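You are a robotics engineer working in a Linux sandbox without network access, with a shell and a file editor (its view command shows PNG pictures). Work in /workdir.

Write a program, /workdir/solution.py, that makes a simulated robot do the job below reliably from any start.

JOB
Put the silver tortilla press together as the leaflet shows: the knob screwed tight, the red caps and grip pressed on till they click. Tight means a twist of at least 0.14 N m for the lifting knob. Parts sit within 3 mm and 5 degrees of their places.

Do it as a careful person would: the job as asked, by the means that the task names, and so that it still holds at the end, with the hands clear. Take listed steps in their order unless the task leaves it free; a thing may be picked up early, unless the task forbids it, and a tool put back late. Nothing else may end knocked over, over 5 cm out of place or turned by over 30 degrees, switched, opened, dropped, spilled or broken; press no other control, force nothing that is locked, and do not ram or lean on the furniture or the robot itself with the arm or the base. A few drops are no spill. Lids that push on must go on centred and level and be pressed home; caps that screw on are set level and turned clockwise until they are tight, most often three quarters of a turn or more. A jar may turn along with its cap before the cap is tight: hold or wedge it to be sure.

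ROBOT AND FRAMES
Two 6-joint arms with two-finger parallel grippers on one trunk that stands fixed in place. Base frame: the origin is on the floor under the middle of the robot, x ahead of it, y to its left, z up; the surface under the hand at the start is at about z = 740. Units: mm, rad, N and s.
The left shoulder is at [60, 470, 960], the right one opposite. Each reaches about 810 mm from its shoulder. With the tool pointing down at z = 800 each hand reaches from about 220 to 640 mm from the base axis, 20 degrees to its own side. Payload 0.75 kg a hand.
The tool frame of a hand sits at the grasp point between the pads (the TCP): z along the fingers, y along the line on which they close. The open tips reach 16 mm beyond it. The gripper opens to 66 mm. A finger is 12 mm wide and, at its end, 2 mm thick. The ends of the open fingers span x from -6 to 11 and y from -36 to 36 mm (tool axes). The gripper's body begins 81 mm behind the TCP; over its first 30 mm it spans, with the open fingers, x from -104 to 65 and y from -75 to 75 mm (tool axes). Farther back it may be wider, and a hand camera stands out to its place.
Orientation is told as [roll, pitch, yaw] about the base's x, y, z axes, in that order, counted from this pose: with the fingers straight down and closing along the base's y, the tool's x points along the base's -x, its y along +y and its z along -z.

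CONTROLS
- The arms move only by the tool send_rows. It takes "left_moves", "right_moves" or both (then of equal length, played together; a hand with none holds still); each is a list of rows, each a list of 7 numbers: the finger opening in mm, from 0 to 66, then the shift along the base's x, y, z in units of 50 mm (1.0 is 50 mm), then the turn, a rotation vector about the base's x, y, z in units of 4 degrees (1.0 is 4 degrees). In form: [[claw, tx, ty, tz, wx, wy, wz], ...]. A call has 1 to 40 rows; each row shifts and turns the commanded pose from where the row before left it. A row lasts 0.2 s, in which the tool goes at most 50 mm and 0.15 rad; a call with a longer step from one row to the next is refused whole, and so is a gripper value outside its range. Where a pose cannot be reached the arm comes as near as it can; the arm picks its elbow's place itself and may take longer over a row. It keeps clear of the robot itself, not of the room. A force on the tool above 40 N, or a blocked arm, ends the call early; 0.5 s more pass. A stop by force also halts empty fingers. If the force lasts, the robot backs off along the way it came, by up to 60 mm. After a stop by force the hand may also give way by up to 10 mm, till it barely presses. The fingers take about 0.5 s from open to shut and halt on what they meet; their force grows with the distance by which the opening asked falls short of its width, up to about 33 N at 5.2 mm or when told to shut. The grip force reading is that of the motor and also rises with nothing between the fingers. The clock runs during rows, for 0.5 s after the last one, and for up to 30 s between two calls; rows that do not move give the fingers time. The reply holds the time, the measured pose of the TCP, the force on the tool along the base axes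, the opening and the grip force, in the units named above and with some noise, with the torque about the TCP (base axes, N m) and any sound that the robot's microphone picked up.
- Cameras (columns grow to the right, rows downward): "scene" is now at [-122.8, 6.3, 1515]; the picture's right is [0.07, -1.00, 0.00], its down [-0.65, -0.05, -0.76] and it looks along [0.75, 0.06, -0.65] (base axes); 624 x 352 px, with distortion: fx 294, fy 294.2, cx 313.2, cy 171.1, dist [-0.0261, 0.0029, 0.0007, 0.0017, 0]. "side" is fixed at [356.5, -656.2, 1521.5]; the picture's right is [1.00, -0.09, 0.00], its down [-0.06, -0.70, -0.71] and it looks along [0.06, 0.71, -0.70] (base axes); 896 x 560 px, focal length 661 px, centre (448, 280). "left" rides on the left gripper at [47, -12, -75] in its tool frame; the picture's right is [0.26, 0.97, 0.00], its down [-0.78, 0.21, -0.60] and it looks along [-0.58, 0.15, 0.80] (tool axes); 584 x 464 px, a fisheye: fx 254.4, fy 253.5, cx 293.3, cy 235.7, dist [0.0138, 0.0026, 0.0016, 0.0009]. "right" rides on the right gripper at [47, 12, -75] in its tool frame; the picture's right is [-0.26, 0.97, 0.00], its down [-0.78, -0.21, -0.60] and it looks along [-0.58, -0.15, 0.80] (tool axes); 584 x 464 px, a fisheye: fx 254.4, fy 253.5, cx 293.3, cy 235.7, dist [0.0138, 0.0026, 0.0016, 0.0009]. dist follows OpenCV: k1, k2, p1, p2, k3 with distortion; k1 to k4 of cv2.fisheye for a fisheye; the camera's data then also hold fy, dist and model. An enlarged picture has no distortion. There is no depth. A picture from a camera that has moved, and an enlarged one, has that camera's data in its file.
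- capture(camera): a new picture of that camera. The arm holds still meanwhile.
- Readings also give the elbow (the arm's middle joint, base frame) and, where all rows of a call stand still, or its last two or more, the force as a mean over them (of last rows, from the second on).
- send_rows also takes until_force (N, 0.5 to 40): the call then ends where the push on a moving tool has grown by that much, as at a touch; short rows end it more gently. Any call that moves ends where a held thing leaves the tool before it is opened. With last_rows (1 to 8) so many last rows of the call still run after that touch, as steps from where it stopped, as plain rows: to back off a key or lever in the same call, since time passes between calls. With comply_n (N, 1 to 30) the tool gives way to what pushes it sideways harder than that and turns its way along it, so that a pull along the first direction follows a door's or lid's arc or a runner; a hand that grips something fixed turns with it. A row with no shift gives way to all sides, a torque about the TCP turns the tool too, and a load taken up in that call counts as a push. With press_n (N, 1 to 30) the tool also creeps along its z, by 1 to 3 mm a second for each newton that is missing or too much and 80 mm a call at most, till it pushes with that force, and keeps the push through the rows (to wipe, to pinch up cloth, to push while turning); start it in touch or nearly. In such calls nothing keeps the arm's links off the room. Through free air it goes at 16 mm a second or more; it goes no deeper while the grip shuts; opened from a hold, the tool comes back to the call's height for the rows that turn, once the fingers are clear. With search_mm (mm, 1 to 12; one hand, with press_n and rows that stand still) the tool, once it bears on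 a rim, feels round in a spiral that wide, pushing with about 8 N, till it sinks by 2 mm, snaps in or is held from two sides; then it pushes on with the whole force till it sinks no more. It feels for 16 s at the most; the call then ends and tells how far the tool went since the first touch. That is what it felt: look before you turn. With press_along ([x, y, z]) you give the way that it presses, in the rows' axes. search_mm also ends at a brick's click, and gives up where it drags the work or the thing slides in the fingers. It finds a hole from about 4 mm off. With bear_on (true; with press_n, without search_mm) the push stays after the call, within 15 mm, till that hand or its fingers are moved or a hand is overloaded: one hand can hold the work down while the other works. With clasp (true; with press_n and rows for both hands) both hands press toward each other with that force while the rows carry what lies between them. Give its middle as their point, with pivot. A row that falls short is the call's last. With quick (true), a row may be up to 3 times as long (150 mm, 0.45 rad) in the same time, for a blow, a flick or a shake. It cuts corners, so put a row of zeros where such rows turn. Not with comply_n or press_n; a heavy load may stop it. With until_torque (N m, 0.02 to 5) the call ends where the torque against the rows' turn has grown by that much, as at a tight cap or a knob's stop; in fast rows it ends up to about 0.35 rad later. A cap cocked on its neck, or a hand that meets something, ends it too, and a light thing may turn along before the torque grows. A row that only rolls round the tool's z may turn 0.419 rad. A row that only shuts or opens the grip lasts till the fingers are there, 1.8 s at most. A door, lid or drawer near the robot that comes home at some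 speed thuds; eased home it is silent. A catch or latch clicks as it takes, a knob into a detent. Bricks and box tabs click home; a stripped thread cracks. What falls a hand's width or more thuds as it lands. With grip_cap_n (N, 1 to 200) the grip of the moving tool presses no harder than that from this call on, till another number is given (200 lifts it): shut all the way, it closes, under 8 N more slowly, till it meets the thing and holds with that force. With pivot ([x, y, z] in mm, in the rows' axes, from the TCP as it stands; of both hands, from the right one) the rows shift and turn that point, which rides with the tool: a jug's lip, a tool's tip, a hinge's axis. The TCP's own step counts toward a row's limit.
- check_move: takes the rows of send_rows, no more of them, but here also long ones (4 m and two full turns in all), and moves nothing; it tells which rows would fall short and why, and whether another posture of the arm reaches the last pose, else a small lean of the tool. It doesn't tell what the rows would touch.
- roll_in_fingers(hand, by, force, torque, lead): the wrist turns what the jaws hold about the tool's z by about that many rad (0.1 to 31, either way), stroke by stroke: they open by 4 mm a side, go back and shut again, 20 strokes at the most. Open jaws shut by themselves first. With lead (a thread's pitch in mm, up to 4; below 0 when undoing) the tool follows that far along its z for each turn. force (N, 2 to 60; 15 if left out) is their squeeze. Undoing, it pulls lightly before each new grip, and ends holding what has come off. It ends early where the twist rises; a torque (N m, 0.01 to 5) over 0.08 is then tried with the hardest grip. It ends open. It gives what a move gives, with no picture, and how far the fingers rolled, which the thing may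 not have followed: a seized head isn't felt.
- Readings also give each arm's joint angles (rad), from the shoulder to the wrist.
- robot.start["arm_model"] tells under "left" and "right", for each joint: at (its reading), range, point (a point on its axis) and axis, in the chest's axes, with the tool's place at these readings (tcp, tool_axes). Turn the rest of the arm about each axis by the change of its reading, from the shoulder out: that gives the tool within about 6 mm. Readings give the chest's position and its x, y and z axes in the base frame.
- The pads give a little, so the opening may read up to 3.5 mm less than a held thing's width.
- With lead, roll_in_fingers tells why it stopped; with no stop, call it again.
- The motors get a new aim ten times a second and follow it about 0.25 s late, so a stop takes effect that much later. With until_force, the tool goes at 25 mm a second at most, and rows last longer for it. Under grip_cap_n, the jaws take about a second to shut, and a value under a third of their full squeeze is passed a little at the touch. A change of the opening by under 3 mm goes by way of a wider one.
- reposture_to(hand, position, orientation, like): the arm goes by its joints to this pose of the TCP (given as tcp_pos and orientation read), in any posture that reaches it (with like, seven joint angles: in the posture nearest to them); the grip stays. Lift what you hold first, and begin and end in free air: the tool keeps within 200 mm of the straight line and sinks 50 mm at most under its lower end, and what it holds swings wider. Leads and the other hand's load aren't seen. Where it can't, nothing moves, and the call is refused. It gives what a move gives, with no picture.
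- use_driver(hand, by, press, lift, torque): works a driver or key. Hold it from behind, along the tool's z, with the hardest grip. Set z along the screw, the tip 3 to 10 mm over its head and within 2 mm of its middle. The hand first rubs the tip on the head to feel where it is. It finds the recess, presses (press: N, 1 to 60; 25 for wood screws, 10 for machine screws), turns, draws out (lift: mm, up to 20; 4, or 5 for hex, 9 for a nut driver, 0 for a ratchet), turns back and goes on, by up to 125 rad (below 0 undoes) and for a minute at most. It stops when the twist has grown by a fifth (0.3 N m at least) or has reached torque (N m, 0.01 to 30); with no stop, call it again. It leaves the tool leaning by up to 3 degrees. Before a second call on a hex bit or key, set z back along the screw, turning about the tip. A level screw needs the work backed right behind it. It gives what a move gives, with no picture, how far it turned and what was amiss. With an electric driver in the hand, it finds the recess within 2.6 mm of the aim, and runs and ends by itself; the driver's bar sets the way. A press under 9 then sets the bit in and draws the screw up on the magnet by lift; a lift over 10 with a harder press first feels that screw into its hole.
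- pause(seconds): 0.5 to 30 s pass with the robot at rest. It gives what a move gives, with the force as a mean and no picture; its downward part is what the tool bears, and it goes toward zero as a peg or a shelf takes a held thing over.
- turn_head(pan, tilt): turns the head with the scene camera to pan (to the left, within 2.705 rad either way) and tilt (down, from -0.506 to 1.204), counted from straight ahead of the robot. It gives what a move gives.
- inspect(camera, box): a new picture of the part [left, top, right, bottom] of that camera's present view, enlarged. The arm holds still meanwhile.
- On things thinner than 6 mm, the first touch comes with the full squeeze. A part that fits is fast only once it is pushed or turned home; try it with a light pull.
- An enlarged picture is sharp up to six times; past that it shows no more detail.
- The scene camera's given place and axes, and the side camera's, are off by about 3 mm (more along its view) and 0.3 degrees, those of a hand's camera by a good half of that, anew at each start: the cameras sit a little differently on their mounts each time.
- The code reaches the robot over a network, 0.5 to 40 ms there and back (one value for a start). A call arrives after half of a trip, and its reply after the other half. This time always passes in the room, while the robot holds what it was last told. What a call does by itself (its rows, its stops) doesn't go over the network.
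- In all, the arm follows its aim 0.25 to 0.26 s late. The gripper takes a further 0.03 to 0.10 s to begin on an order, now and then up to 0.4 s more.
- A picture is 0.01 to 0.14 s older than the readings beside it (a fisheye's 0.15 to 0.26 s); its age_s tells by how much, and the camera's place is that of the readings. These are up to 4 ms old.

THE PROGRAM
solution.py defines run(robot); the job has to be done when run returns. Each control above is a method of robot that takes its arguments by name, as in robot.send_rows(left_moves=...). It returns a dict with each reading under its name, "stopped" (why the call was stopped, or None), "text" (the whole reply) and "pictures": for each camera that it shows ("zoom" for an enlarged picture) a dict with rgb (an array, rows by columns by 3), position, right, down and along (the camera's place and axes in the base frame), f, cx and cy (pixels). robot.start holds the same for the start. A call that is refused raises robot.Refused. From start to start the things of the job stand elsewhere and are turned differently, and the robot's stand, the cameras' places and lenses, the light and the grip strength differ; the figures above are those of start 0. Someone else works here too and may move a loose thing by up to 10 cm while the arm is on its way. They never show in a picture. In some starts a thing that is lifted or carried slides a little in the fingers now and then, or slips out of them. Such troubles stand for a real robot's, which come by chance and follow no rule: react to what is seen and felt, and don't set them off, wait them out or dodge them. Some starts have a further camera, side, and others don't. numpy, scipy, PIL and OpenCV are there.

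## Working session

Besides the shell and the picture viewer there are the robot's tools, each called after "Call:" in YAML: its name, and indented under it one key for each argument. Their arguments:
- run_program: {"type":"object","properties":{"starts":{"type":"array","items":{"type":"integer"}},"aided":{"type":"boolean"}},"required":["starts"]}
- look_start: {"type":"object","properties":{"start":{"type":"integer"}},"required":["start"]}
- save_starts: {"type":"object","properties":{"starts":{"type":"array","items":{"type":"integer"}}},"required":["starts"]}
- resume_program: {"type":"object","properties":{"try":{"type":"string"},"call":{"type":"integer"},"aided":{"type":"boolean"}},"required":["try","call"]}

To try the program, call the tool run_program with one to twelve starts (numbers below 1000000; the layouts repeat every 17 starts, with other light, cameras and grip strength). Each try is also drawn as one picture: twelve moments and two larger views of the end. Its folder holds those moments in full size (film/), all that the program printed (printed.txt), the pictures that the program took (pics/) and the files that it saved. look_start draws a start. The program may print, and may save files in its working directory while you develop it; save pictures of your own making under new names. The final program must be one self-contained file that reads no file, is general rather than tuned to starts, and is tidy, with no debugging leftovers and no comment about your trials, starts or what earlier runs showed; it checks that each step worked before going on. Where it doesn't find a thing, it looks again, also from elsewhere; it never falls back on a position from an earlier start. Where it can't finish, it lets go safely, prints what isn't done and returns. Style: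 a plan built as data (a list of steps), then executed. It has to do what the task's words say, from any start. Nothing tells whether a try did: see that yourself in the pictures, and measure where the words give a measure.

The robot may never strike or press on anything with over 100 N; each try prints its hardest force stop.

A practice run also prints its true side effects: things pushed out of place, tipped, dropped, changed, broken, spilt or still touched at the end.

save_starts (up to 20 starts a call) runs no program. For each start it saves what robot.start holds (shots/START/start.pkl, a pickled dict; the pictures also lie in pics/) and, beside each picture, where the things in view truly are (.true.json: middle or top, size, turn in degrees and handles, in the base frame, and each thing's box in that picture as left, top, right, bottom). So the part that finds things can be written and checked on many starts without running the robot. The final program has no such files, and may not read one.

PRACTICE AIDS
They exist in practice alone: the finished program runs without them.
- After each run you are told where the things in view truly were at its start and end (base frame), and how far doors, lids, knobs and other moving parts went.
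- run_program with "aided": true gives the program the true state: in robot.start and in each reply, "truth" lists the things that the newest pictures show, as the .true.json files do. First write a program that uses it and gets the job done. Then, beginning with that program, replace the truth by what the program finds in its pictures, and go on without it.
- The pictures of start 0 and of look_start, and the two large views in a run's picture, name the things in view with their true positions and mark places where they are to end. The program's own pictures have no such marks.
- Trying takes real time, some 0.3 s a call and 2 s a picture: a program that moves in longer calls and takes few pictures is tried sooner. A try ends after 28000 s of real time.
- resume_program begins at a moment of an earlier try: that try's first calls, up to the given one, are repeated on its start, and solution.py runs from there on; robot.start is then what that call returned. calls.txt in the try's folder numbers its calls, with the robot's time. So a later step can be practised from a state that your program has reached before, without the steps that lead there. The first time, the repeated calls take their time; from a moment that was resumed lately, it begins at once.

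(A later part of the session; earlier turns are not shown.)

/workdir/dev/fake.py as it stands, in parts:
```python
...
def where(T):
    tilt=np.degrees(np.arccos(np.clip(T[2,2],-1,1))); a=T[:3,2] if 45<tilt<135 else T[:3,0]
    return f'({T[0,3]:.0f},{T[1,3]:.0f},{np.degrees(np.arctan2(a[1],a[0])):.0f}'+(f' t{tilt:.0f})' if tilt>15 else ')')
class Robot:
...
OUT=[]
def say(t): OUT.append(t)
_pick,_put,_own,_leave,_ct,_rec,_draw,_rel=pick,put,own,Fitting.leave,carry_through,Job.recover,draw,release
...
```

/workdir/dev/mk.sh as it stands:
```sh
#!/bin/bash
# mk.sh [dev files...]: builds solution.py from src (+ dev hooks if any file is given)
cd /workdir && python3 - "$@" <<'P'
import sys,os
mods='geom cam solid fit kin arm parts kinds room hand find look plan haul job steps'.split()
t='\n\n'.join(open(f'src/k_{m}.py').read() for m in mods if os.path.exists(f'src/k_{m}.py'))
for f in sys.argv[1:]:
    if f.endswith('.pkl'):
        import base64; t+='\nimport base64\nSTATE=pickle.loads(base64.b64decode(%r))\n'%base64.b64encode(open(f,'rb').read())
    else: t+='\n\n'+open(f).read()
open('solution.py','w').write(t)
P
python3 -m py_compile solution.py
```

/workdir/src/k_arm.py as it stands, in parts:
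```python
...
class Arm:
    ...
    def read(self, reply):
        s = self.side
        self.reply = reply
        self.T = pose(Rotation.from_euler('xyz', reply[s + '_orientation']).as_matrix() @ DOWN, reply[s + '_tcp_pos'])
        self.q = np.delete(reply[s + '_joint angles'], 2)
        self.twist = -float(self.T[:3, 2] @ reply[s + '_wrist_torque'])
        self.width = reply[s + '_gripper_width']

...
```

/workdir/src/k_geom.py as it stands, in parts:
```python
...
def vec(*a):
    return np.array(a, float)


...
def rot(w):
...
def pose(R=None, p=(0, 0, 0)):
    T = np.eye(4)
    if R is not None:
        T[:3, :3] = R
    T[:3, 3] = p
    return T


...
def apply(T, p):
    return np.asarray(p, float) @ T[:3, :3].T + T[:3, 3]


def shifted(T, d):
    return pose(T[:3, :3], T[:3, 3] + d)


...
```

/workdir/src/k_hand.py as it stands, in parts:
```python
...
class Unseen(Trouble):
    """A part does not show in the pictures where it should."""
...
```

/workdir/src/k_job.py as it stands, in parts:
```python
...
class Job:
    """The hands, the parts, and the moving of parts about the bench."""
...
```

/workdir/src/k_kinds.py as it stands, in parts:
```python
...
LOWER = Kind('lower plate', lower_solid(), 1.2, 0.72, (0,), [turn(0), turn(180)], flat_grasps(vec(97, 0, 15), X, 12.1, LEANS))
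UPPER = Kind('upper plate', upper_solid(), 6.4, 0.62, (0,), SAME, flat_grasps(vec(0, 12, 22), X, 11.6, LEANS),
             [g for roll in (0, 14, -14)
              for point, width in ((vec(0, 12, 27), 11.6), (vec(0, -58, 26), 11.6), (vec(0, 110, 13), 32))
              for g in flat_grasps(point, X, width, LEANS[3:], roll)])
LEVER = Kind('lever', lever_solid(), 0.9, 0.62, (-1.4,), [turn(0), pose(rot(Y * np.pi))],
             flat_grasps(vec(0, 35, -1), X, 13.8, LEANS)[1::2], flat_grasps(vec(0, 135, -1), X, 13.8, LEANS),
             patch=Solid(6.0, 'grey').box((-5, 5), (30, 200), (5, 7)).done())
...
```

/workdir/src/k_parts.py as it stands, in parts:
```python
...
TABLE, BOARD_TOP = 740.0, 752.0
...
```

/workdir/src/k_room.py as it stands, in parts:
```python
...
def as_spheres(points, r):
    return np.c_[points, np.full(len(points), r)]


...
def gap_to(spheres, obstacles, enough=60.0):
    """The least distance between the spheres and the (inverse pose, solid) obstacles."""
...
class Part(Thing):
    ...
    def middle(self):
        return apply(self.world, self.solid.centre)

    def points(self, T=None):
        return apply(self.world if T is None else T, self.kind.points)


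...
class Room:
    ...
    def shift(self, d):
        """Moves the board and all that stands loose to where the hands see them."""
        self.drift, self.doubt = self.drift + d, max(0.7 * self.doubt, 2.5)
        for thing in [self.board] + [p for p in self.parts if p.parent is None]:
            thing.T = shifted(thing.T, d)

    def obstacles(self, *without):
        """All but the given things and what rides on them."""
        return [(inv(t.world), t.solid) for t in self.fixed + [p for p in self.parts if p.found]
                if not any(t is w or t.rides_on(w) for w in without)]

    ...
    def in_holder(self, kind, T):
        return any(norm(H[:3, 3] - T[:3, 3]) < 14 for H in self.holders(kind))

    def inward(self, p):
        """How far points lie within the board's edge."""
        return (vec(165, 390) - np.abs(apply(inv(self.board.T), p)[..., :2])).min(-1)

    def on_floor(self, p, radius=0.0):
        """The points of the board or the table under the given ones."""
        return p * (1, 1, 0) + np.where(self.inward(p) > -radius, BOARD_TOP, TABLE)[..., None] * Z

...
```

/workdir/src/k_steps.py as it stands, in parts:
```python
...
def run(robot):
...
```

```bash
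cd /workdir; cat dev/stress.py; cat dev/fake.py | head -80; grep -h 'not where it should be' runs/04[2-8]_start*/log.txt -H | sed 's/runs.//; s/.log.txt//' | cut -c1-150
```

```text
"""stress.py a b: dry runs on disturbed layouts, seeds a..b"""
import sys; _a=sys.argv[1:]; sys.argv=sys.argv[:1]; __name__='x'
exec(open('/workdir/dev/fake.py').read())
def survey(job):
    job.go_home()
    if not job.base.found:
        room=job.room; room.lay_out(job.robot.lay[0])
        for p,(n,T) in zip(room.parts,job.robot.lay[1]): p.T,p.found=T,True
        room.shift(np.r_[RNG.normal(size=2)*4,0])
        for p in RNG.choice([p for p in room.parts if not room.in_holder(p.kind,p.T)],2,replace=False):
            for _ in range(200):
                a=RNG.uniform(0,6.3); d=RNG.uniform(40,100)*vec(np.cos(a),np.sin(a),0)
                T=shifted(pose(rot(Z*RNG.normal()*0.2)@p.T[:3,:3],p.T[:3,3]),d); pts=p.points(T)
                z0=room.on_floor(p.middle)[2]; inw=room.inward(pts)
                if p.kind is BASE: T=room.standing(T); ok=np.abs(room.inward(apply(T,FEET))).min()>10
                else:
                    ok=inw.min()>0 or inw.max()<-3; T=shifted(T,Z*((BOARD_TOP if inw.min()>0 else TABLE)-z0))
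                m=apply(T,p.solid.centre)
                if ok and m[0]<max(p.middle[0],640) and m[0]>280 and gap_to(as_spheres(p.points(T)+20*Z,12),room.obstacles(p))>0:
                    say(f'[moved {p.name} {where(p.T)}->{where(T)}]'); p.T=T; break
Job.survey=survey
def release(hand,T):
    k=hand.held.kind; yaw=RNG.normal()*(0.1 if k is UPPER else 0.04)
    _rel(hand,shifted(pose(rot(Z*yaw)@T[:3,:3],T[:3,3]),np.r_[RNG.normal(size=2)*2.5,RNG.normal()*0.7]))
for seed in range(int(_a[0]),int(_a[1])):
    RNG=np.random.default_rng(seed); r=Robot(seed%17); r.n=seed; t0=time.time(); del OUT[:]
    try: run(r)
    except SystemExit: pass
    except Exception: say(traceback.format_exc())
    print(f'== {seed} ({seed%17}): cpu {time.time()-t0:.0f} sim {r.clock:.0f} looks {r.looks}',''.join(OUT).replace('\n   ',' | '),flush=True)
"""Kinematic dry run: python3 dev/fake.py N..."""
import sys,pickle,time,os,traceback
os.environ['OMP_NUM_THREADS']='1'
for m in 'geom cam solid fit kin arm parts kinds room hand find look plan haul job steps'.split():
    exec(compile(open(f'/workdir/src/k_{m}.py').read(),f'/workdir/src/k_{m}.py','exec'))
np.set_printoptions(precision=0,suppress=True,linewidth=200)
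def where(T):
    tilt=np.degrees(np.arccos(np.clip(T[2,2],-1,1))); a=T[:3,2] if 45<tilt<135 else T[:3,0]
    return f'({T[0,3]:.0f},{T[1,3]:.0f},{np.degrees(np.arctan2(a[1],a[0])):.0f}'+(f' t{tilt:.0f})' if tilt>15 else ')')
class Robot:
    class Refused(Exception): pass
    def __init__(s,n):
        s.n=n; s.lay=pickle.load(open(f'/workdir/dev/lay/{n}.pkl','rb')); st=pickle.load(open(f'/workdir/shots/{n}/start.pkl','rb'))
        s.q={k:np.delete(st[k+'_joint angles'],2) for k in('left','right')}; s.ch={k:Chain(k) for k in s.q}; s.w={k:66. for k in s.q}
        s.T={k:s.ch[k].forward(s.q[k]) for k in s.q}; s.clock=0; s.turned=0; s.looks=0
        s.start=dict(s.reply(),pictures=st['pictures'])
    def reply(s,stopped=None,heard=None,tw=0):
        r=dict(stopped=stopped,text='',heard=heard)
        for k in s.q:
            T=s.T[k]; r.update({k+'_tcp_pos':T[:3,3].copy(),k+'_orientation':Rotation.from_matrix(T[:3,:3]@DOWN).as_euler('xyz'),k+'_joint angles':np.insert(s.q[k],2,0),k+'_wrist_torque':-tw*T[:3,2],k+'_gripper_width':s.w[k]})
        return r
    def reposture_to(s,**k): return s.reply()
    def capture(s,camera): return dict(s.reply(),pictures=s.start['pictures'])
    def pause(s,seconds): s.clock+=seconds; return s.reply()
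    def send_rows(s,left_moves=None,right_moves=None,until_torque=None,**o):
        heard=None
        for k,rows,h in zip(('left','right'),(left_moves,right_moves),JOB.hands):
            if rows is None: continue
            assert len(rows)<=40
            s.clock+=.2*len(rows)+.5
            s.q[k]=h.aim.copy(); s.T[k]=s.ch[k].forward(s.q[k]); s.w[k]=rows[-1][0] or h.grasp.width
            if norm(h.exert)>8 and left_moves and right_moves: heard='snap'
        if until_torque: s.turned+=1
        return s.reply('torque' if until_torque and s.turned>7 else None,heard,0.3*(s.turned>7))
BAND*=0
def look(hands,parts,span=NEAR):
    hands[0].robot.looks+=len(hands); hands[0].robot.clock+=.5
    for p in hands[0].room.parts:
        p.score=0.8
        if isinstance(p.parent,Part) and p.seat: p.T=p.seat.T
def check_stance(*a): pass
def survey(job):
    job.go_home()
    if not job.base.found:
        job.room.lay_out(job.robot.lay[0])
        for p,(n,T) in zip(job.room.parts,job.robot.lay[1]): p.T,p.found=T,True
Job.survey=survey
_init=Job.__init__
def init(s,r):
    global JOB; JOB=s; _init(s,r)
Job.__init__=init
OUT=[]
def say(t): OUT.append(t)
_pick,_put,_own,_leave,_ct,_rec,_draw,_rel=pick,put,own,Fitting.leave,carry_through,Job.recover,draw,release
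def own(h,p,hold): say(f'\n   {h.side[0].upper()} {p.name[:5]}{where(p.world)} s{hold.grasp.slant} c{hold.cost:.1f}'); _own(h,p,hold)
def draw(h,poses,f): _draw(h,poses,f); say(f' drag{where(h.held.world)}'+'^'*bool(h.exert[2]>5))
def put(h,T): say(f' ->{where(T)}'); _put(h,T)
def leave(s): say(f' =>c{s.hold.cost:.1f}'+(f' rho{s.hand.chain.leverage(s.hand.now):.0f}' if s.part.kind is UPPER else '')+' w'*(len(s.eyes)>1)); _leave(s)
Fitting.leave=leave
_push=Fitting.push
Fitting.push=lambda s,p,roll=0.: _push(s,(p[0],p[1],max(p[2],0)),roll)
Arm.band=lambda s,q: np.zeros(6)
_ins=Fitting.insert
Fitting.insert=lambda s,d: (_ins(s,d),s.push((0,0,0)))
_chk=check
def _check(job,seat):
    l=job.seated(LEVER_SEAT); l.T=l.T@pose(rot(Z*0.03)); _lt=lies_true; n=[0]
    def once(p,a): n[0]+=1; return n[0]>1
    globals()['lies_true']=once
    try: _chk(job,seat)
    finally: globals()['lies_true']=_lt
PLAN[-1]=(PLAN[-1][0],_check,PLAN[-1][2])
_str=straighten
def straighten(h,p,hold): say(f' [{h.side[0]} {p.name} y{hold.grasp.T[1,3]:.0f} s{hold.grasp.slant} c{hold.cost:.1f}]'); _str(h,p,hold)
def rec(s):
    if sys.exc_info()[1]:
        say('\n !!! '+str(sys.exc_info()[1])+' @ '+' '.join(f'{f.name}:{f.lineno}' for f in traceback.extract_tb(sys.exc_info()[2])[1:]))
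        pickle.dump([(p.world,p.seat and SEATS.index(p.seat)) for p in s.room.parts]+[(h.q,h.width,h.claw) for h in s.hands],open(f'/tmp/fail{s.robot.n}.pkl','wb'))
        raise SystemExit
    _rec(s)
042_start13:[739 1057/1800] TROUBLE the lever is not where it should be @ lay bring come_in look look
042_start3:[54 130/266] TROUBLE the cap is not where it should be @ bring_near park hop put release look
042_start5:[922 1150/1884] TROUBLE the pin is not where it should be @ lay bring fetch clear park picks glance look
042_start5:[934 1166/1906] TROUBLE the pin is not where it should be @ lay bring fetch clear park picks glance look
042_start7:[546 829/1462] TROUBLE the lever is not where it should be @ lay enter_fork look look
043_start0:[992 1307/2701] TROUBLE the lever is not where it should be @ check centre look look
043_start0:[1023 1357/2780] TROUBLE the lever is not where it should be @ check centre set_down look look
043_start0:[1059 1411/2859] TROUBLE the lever is not where it should be @ check centre look look
043_start0:[1153 1531/3087] TROUBLE the lever is not where it should be @ check centre look look
043_start0:[1184 1579/3159] TROUBLE the lever is not where it should be @ check centre look look
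043_start10:[779 1135/2326] TROUBLE the lever is not where it should be @ lay centre regrasp take look
043_start10:[795 1160/2362] TROUBLE the lever is not where it should be @ lay centre regrasp take look
043_start12:[714 994/2136] TROUBLE the lever is not where it should be @ lay centre regrasp take look
043_start12:[731 1019/2174] TROUBLE the lever is not where it should be @ lay centre regrasp take look
043_start12:[748 1044/2212] TROUBLE the lever is not where it should be @ lay centre regrasp take look
043_start12:[834 1149/2407] TROUBLE the lever is not where it should be @ lay centre regrasp take look
043_start13:[456 582/1581] TROUBLE the pin is not where it should be @ slip_in bring fetch clear park hop pick take look
043_start13:[531 643/1704] TROUBLE the pin is not where it should be @ slip_in bring fetch clear park hop pick take look
043_start13:[560 665/1755] TROUBLE the pin is not where it should be @ slip_in bring fetch clear park hop pick take look
043_start2:[159 272/872] TROUBLE the upper plate is not where it should be @ bring_near park picks take look
043_start2:[986 1371/2762] TROUBLE the lever is not where it should be @ lay centre regrasp take look
043_start3:[1032 1413/2897] TROUBLE the lever is not where it should be @ check centre regrasp take look
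043_start4:[91 180/667] TROUBLE the upper plate is not where it should be @ bring_near park hop pick take look
043_start5:[468 602/1475] TROUBLE the knob is not where it should be @ slip_in bring fetch pick take look
043_start5:[799 1034/2237] TROUBLE the lever is not where it should be @ lay centre regrasp take look
043_start5:[816 1061/2275] TROUBLE the lever is not where it should be @ lay centre regrasp take look
043_start5:[833 1086/2314] TROUBLE the lever is not where it should be @ lay centre regrasp take look
043_start5:[855 1116/2356] TROUBLE the lever is not where it should be @ lay centre regrasp take look
043_start6:[314 470/1284] TROUBLE the pin is not where it should be @ slip_in bring come_in look look
043_start6:[707 1019/2182] TROUBLE the lever is not where it should be @ lay bring come_in look look
043_start6:[813 1165/2421] TROUBLE the lever is not where it should be @ lay bring fetch pick look
043_start8:[164 286/912] TROUBLE the upper plate is not where it should be @ bring_near park picks take look
044_start34:[36 88/471] TROUBLE the cap is not where it should be @ bring_near park hop pick take approach look
044_start34:[884 1234/2601] TROUBLE the grip is not where it should be @ press_on bring fetch hop pick look
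044_start35:[354 527/1320] TROUBLE the upper plate is not where it should be @ lay_plate bring fetch pick take approach look
044_start35:[811 1244/2650] TROUBLE the lever is not where it should be @ lay_lever bring fetch picks glance look
044_start35:[882 1396/2943] TROUBLE the lever is not where it should be @ lay_lever bring fetch picks glance look
044_start35:[953 1563/3252] TROUBLE the lever is not where it should be @ lay_lever bring fetch picks glance look
044_start35:[1024 1718/3531] TROUBLE the lever is not where it should be @ lay_lever bring fetch picks glance look
044_start37:[367 509/1365] TROUBLE the pin is not where it should be @ slip_in bring come_in call_other look look
044_start37:[459 630/1574] TROUBLE the cap is not where it should be @ press_on bring fetch pick look
044_start43:[569 752/1802] TROUBLE the pin is not where it should be @ slip_in bring fetch clear park picks glance look
044_start43:[603 793/1890] TROUBLE the pin is not where it should be @ slip_in bring fetch clear park hop pick take approach look
044_start43:[623 821/1935] TROUBLE the pin is not where it should be @ slip_in bring fetch clear park hop pick take approach look
044_start43:[643 847/1977] TROUBLE the pin is not where it should be @ slip_in bring fetch clear park hop pick take approach look
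044_start48:[58 115/520] TROUBLE the cap is not where it should be @ bring_near park hop pick take approach look
044_start48:[746 1114/2441] TROUBLE the lever is not where it should be @ lay_lever bring fetch clear park picks glance look
044_start48:[913 1581/3307] TROUBLE the lever is not where it should be @ lay_lever bring fetch picks glance look
044_start48:[996 1813/3680] TROUBLE the lever is not where it should be @ lay_lever bring fetch picks glance look
044_start50:[203 292/848] TROUBLE the pin is not where it should be @ bring_near park hop pick take approach look
045_start52:[105 181/618] TROUBLE the cap is not where it should be @ bring_near park hop pick take approach look
045_start53:[534 675/1578] TROUBLE the cap is not where it should be @ press_on bring fetch pick take approach look
045_start53:[1127 1302/2780] TROUBLE the cap is not where it should be @ press_on confirm look_over look
045_start53:[1163 1343/2848] TROUBLE the cap is not where it should be @ press_on bring fetch clear park picks glance look
045_start56:[105 182/620] TROUBLE the pin is not where it should be @ bring_near park hop pick take approach look
045_start57:[981 1383/2900] TROUBLE the cap is not where it should be @ press_on bring fetch hop pick take approach look
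045_start57:[1034 1447/2990] TROUBLE the cap is not where it should be @ press_on bring fetch clear park picks glance look
045_start57:[1087 1509/3072] TROUBLE the cap is not where it should be @ press_on bring fetch clear park picks glance look
045_start58:[57 149/599] TROUBLE the grip is not where it should be @ bring_near park hop pick take approach look
045_start58:[152 296/975] TROUBLE the knob is not where it should be @ bring_near park hop pick take approach look
045_start59:[169 316/1011] TROUBLE the cap is not where it should be @ bring_near park hop pick take approach look
045_start60:[278 425/1388] TROUBLE the cap is not where it should be @ bring_near park hop pick take approach look
045_start60:[380 573/1723] TROUBLE the upper plate is not where it should be @ bring_near park hop pick take approach look
045_start61:[95 185/596] TROUBLE the cap is not where it should be @ bring_near park hop pick take approach look
045_start61:[207 328/894] TROUBLE the pin is not where it should be @ bring_near park hop pick take approach look
045_start61:[873 1266/2493] TROUBLE the cap is not where it should be @ press_on bring fetch hop pick take approach look
045_start61:[882 1280/2518] TROUBLE the cap is not where it should be @ press_on bring fetch hop pick take approach look
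045_start61:[898 1296/2565] TROUBLE the cap is not where it should be @ press_on bring fetch hop pick take approach look
045_start61:[975 1382/2704] TROUBLE the cap is not where it should be @ press_on bring come_in call_other look look
045_start61:[1022 1449/2808] TROUBLE the cap is not where it should be @ press_on bring come_in call_other look look
045_start63:[1074 1500/2883] TROUBLE the pin is not where it should be @ press_on bring come_in call_other back_up take approach look
045_start63:[1158 1638/3046] TROUBLE the pin is not where it should be @ press_on bring come_in call_other back_up take approach look
045_start63:[1240 1769/3186] TROUBLE the pin is not where it should be @ press_on bring come_in call_other back_up take approach look
045_start63:[1275 1826/3245] TROUBLE the pin is not where it should be @ press_on bring come_in call_other back_up take approach look
045_start65:[94 154/638] TROUBLE the knob is not where it should be @ bring_near park picks glance look
045_start66:[250 416/1043] TROUBLE the pin is not where it should be @ bring_near park hop pick take approach look
045_start66:[768 942/2077] TROUBLE the cap is not where it should be @ press_on bring fetch hop pick take approach look
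045_start66:[810 975/2145] TROUBLE the cap is not where it should be @ press_on bring fetch hop pick take approach look
046_start67:[60 145/588] TROUBLE the knob is not where it should be @ bring_near park hop pick take approach look
046_start67:[502 710/1347] TROUBLE the pin is not where it should be @ slip_in insert look look
046_start68:[88 171/623] TROUBLE the upper plate is not where it should be @ bring_near park hop pick take approach look
046_start70:[267 417/936] TROUBLE the lower plate is not where it should be @ lay_plate bring fetch pick take approach look
046_start71:[259 392/928] TROUBLE the pin is not where it should be @ slip_in bring fetch pick take approach look
046_start73:[729 1065/1763] TROUBLE the cap is not where it should be @ press_on bring fetch pick take approach look
048_start79:[498 716/2029] TROUBLE the cap is not where it should be @ press_on regrasp take approach look
048_start81:[456 680/1942] TROUBLE the cap is not where it should be @ press_on bring fetch pick take approach look
048_start84:[55 139/648] TROUBLE the knob is not where it should be @ bring_near park hop pick take approach look
048_start84:[203 325/1114] TROUBLE the pin is not where it should be @ bring_near park hop pick take approach look
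048_start84:[1134 1540/3697] TROUBLE the cap is not where it should be @ press_on bring fetch pick take approach look
048_start86:[348 527/1773] TROUBLE the pin is not where it should be @ bring_near park picks glance look
048_start93:[222 373/1247] TROUBLE the cap is not where it should be @ bring_near park hop pick look
```

```bash
cd /workdir; sed -n 80,120p dev/fake.py; cat > dev/stress2.py <<'E'
"""stress2.py a b: dry runs in which the part that a hand heads for is moved"""
import sys; _a=sys.argv[1:]; sys.argv=sys.argv[:1]; __name__='x'
exec(open('/workdir/dev/fake.py').read())
_sv=Job.survey
def survey(job):
    first=not job.base.found; _sv(job)
    if first: job.room.shift(np.r_[RNG.normal(size=2)*4,0])
Job.survey=survey
def move(room,p):
    for _ in range(200):
        a=RNG.uniform(0,6.3); d=RNG.uniform(50,100)*vec(np.cos(a),np.sin(a),0)
        T=shifted(pose(rot(Z*RNG.normal()*0.2)@p.T[:3,:3],p.T[:3,3]),d); pts=p.points(T)
        z0=room.on_floor(p.middle)[2]; inw=room.inward(pts)
        ok=(inw.min()>0)==(z0>TABLE) and (inw.min()>0 or inw.max()<-3)
        m=apply(T,p.solid.centre)
        if ok and m[0]<max(p.middle[0],640) and pts[:,0].min()>200 and gap_to(as_spheres(p.points(T)+20*Z,12),room.obstacles(p))>0:
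            say(f'[moved {p.name} {where(p.T)}->{where(T)}]'); p.T=T; return True
_take=take
def take(h,p,hold):
    if p.seat is None and p.parent is None and not h.room.in_holder(p.kind,p.T) and LEFT[0]>0 and RNG.random()<(0.4 if p.kind in (UPPER,LEVER,LOWER) else 0.08) and move(h.room,p):
        LEFT[0]-=1; raise Unseen('moved')
    _take(h,p,hold)
_r2=Job.recover
Job.recover=lambda s: _rec(s) if str(sys.exc_info()[1])=='moved' else _r2(s)
def release(hand,T):
    k=hand.held.kind; yaw=RNG.normal()*(0.1 if k is UPPER else 0.04)
    _rel(hand,shifted(pose(rot(Z*yaw)@T[:3,:3],T[:3,3]),np.r_[RNG.normal(size=2)*2.5,RNG.normal()*0.7]))
for seed in ([int(x) for x in _a[1:]] if _a[0]=='s' else range(int(_a[0]),int(_a[1]))):
    RNG=np.random.default_rng(seed); r=Robot(seed%17); r.n=seed; t0=time.time(); del OUT[:]; LEFT=[2]
    try: run(r)
    except SystemExit: pass
    except Exception: say(traceback.format_exc())
    print(f'== {seed} ({seed%17}): cpu {time.time()-t0:.0f} sim {r.clock:.0f} looks {r.looks}',''.join(OUT).replace('\n   ',' | '),flush=True)
E
(python3 dev/stress2.py 200 201 & python3 dev/stress2.py 201 202; wait) | cut -c1-900
```

```text
    _rec(s)
Job.recover=rec
def failed(n):
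    job=Job(Robot(n)); job.survey(); st=pickle.load(open(f'/tmp/fail{n}.pkl','rb'))
    for p,(T,i) in zip(job.room.parts,st): p.T,p.seat=T,None if i is None else SEATS[i]
    for p in job.room.parts:
        if p.seat not in (None,BASE_SEAT): p.attach(job.seated(p.seat.on))
    for h,(q,w,c) in zip(job.hands,st[-2:]): job.robot.q[h.side]=q; job.robot.T[h.side]=h.chain.forward(q); job.robot.w[h.side]=w; h.claw=c
    for h in job.hands: h.read(job.robot.reply()); h.rest()
    return job
if __name__=='__main__':
  for n in map(int,sys.argv[1:]):
    r=Robot(n); t0=time.time(); del OUT[:]
    try: run(r)
    except SystemExit: pass
    except Exception: say(traceback.format_exc())
    print(f'== {n}: cpu {time.time()-t0:.0f} sim {r.clock:.0f} looks {r.looks}',''.join(OUT).replace('\n   ',' | '),flush=True)
The tortilla press is put together.
== 200 (13): cpu 76 sim 685 looks 142 [moved grip (371,68,3)->(303,56,-6)] | L grip(303,56,-6) s0 c0.3 ->(349,747,30) | L knob(407,270,-178 t69) s-40 c1.7 ->(352,327,-90) | L upper(569,55,-90) s40 c2.5 drag(449,104,-90) ->(300,649,30) | L base(573,269,-90) s58 c0.5 | L base(636,253,-90) s-15 c1.3 | L lower(626,519,93) s15 c0.5 =>c0.6 w[moved upper plate (301,646,32)->(297,594,41)] | L upper(297,594,41) s15 c0.4 =>c0.4 rho482 w | L pin(451,-79,-13) s-60 c0.5 =>c1.1 w | R cap(446,-155,-9) s-40 c0.7 =>c3.8 w | L knob(352,329,-94) s0 c0.3 =>c0.3 | L lever(497,626,179) s0 c0.3 | L pin(511,-79,-13) s-48 c1.4 =>c4.7 w | R cap(660,-176,-16) s40 c0.9 =>c0.8 w | L grip(344,749,33) s75 c3.4 [r lever y109 s30 c1.4] =>c2.3 w [l grip y0 s115 c0.4]
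The tortilla press is put together.
== 201 (14): cpu 81 sim 792 looks 170  | R cap(431,-52,11) s0 c0.4 ->(358,-242,30) | R cap(441,-101,-10) s0 c0.3 ->(298,-242,45)[moved upper plate (573,-136,-90)->(524,-145,-75)][moved upper plate (524,-145,-75)->(618,-120,-87)] | R upper(618,-120,-87) s30 c3.2 drag(473,-159,-87) ->(309,-360,30) | R pin(454,-272,-7) s-60 c0.4 ->(278,33,-60 t83) | L pin(278,35,-57 t83) s90 c0.3 ->(279,158,-0 t83) | R pin(514,-272,10) s-60 c0.4 ->(278,33,-60 t83) | L pin(278,36,-58 t83) s90 c0.3 ->(224,158,30 t83) | L base(579,78,-90) s0 c0.9 | L lower(638,365,106) s0 c0.4 =>c0.4 w | R upper(311,-357,33) s15 c0.4 =>c2.7 rho508 w | L pin(226,158,32 t83) s-75 c0.4 =>c0.5 w | R cap(301,-241,46) s-40 c0.4 =>c1.1 w | R knob(698,-320,-1) s-40 c0.8 ->(358,-302,120) | R knob(356,-302,120) s0 c0.3 =>c0.3 | L lever(504,437,180) s0 c0.3 | L pin(281,152,1 t83) s-75 c0.4 =>c0.3 w | R cap(363,-241,28) s40 c0.7 =>c0.8 w 
```

```bash
cd /workdir; cp -r src old/src_050; dev/mk.sh dev/hook.py; nohup nice -n 19 python3 dev/stress2.py 202 262 > /tmp/stress2.txt 2>&1 &
sleep 1
```

```text
(no output)
```

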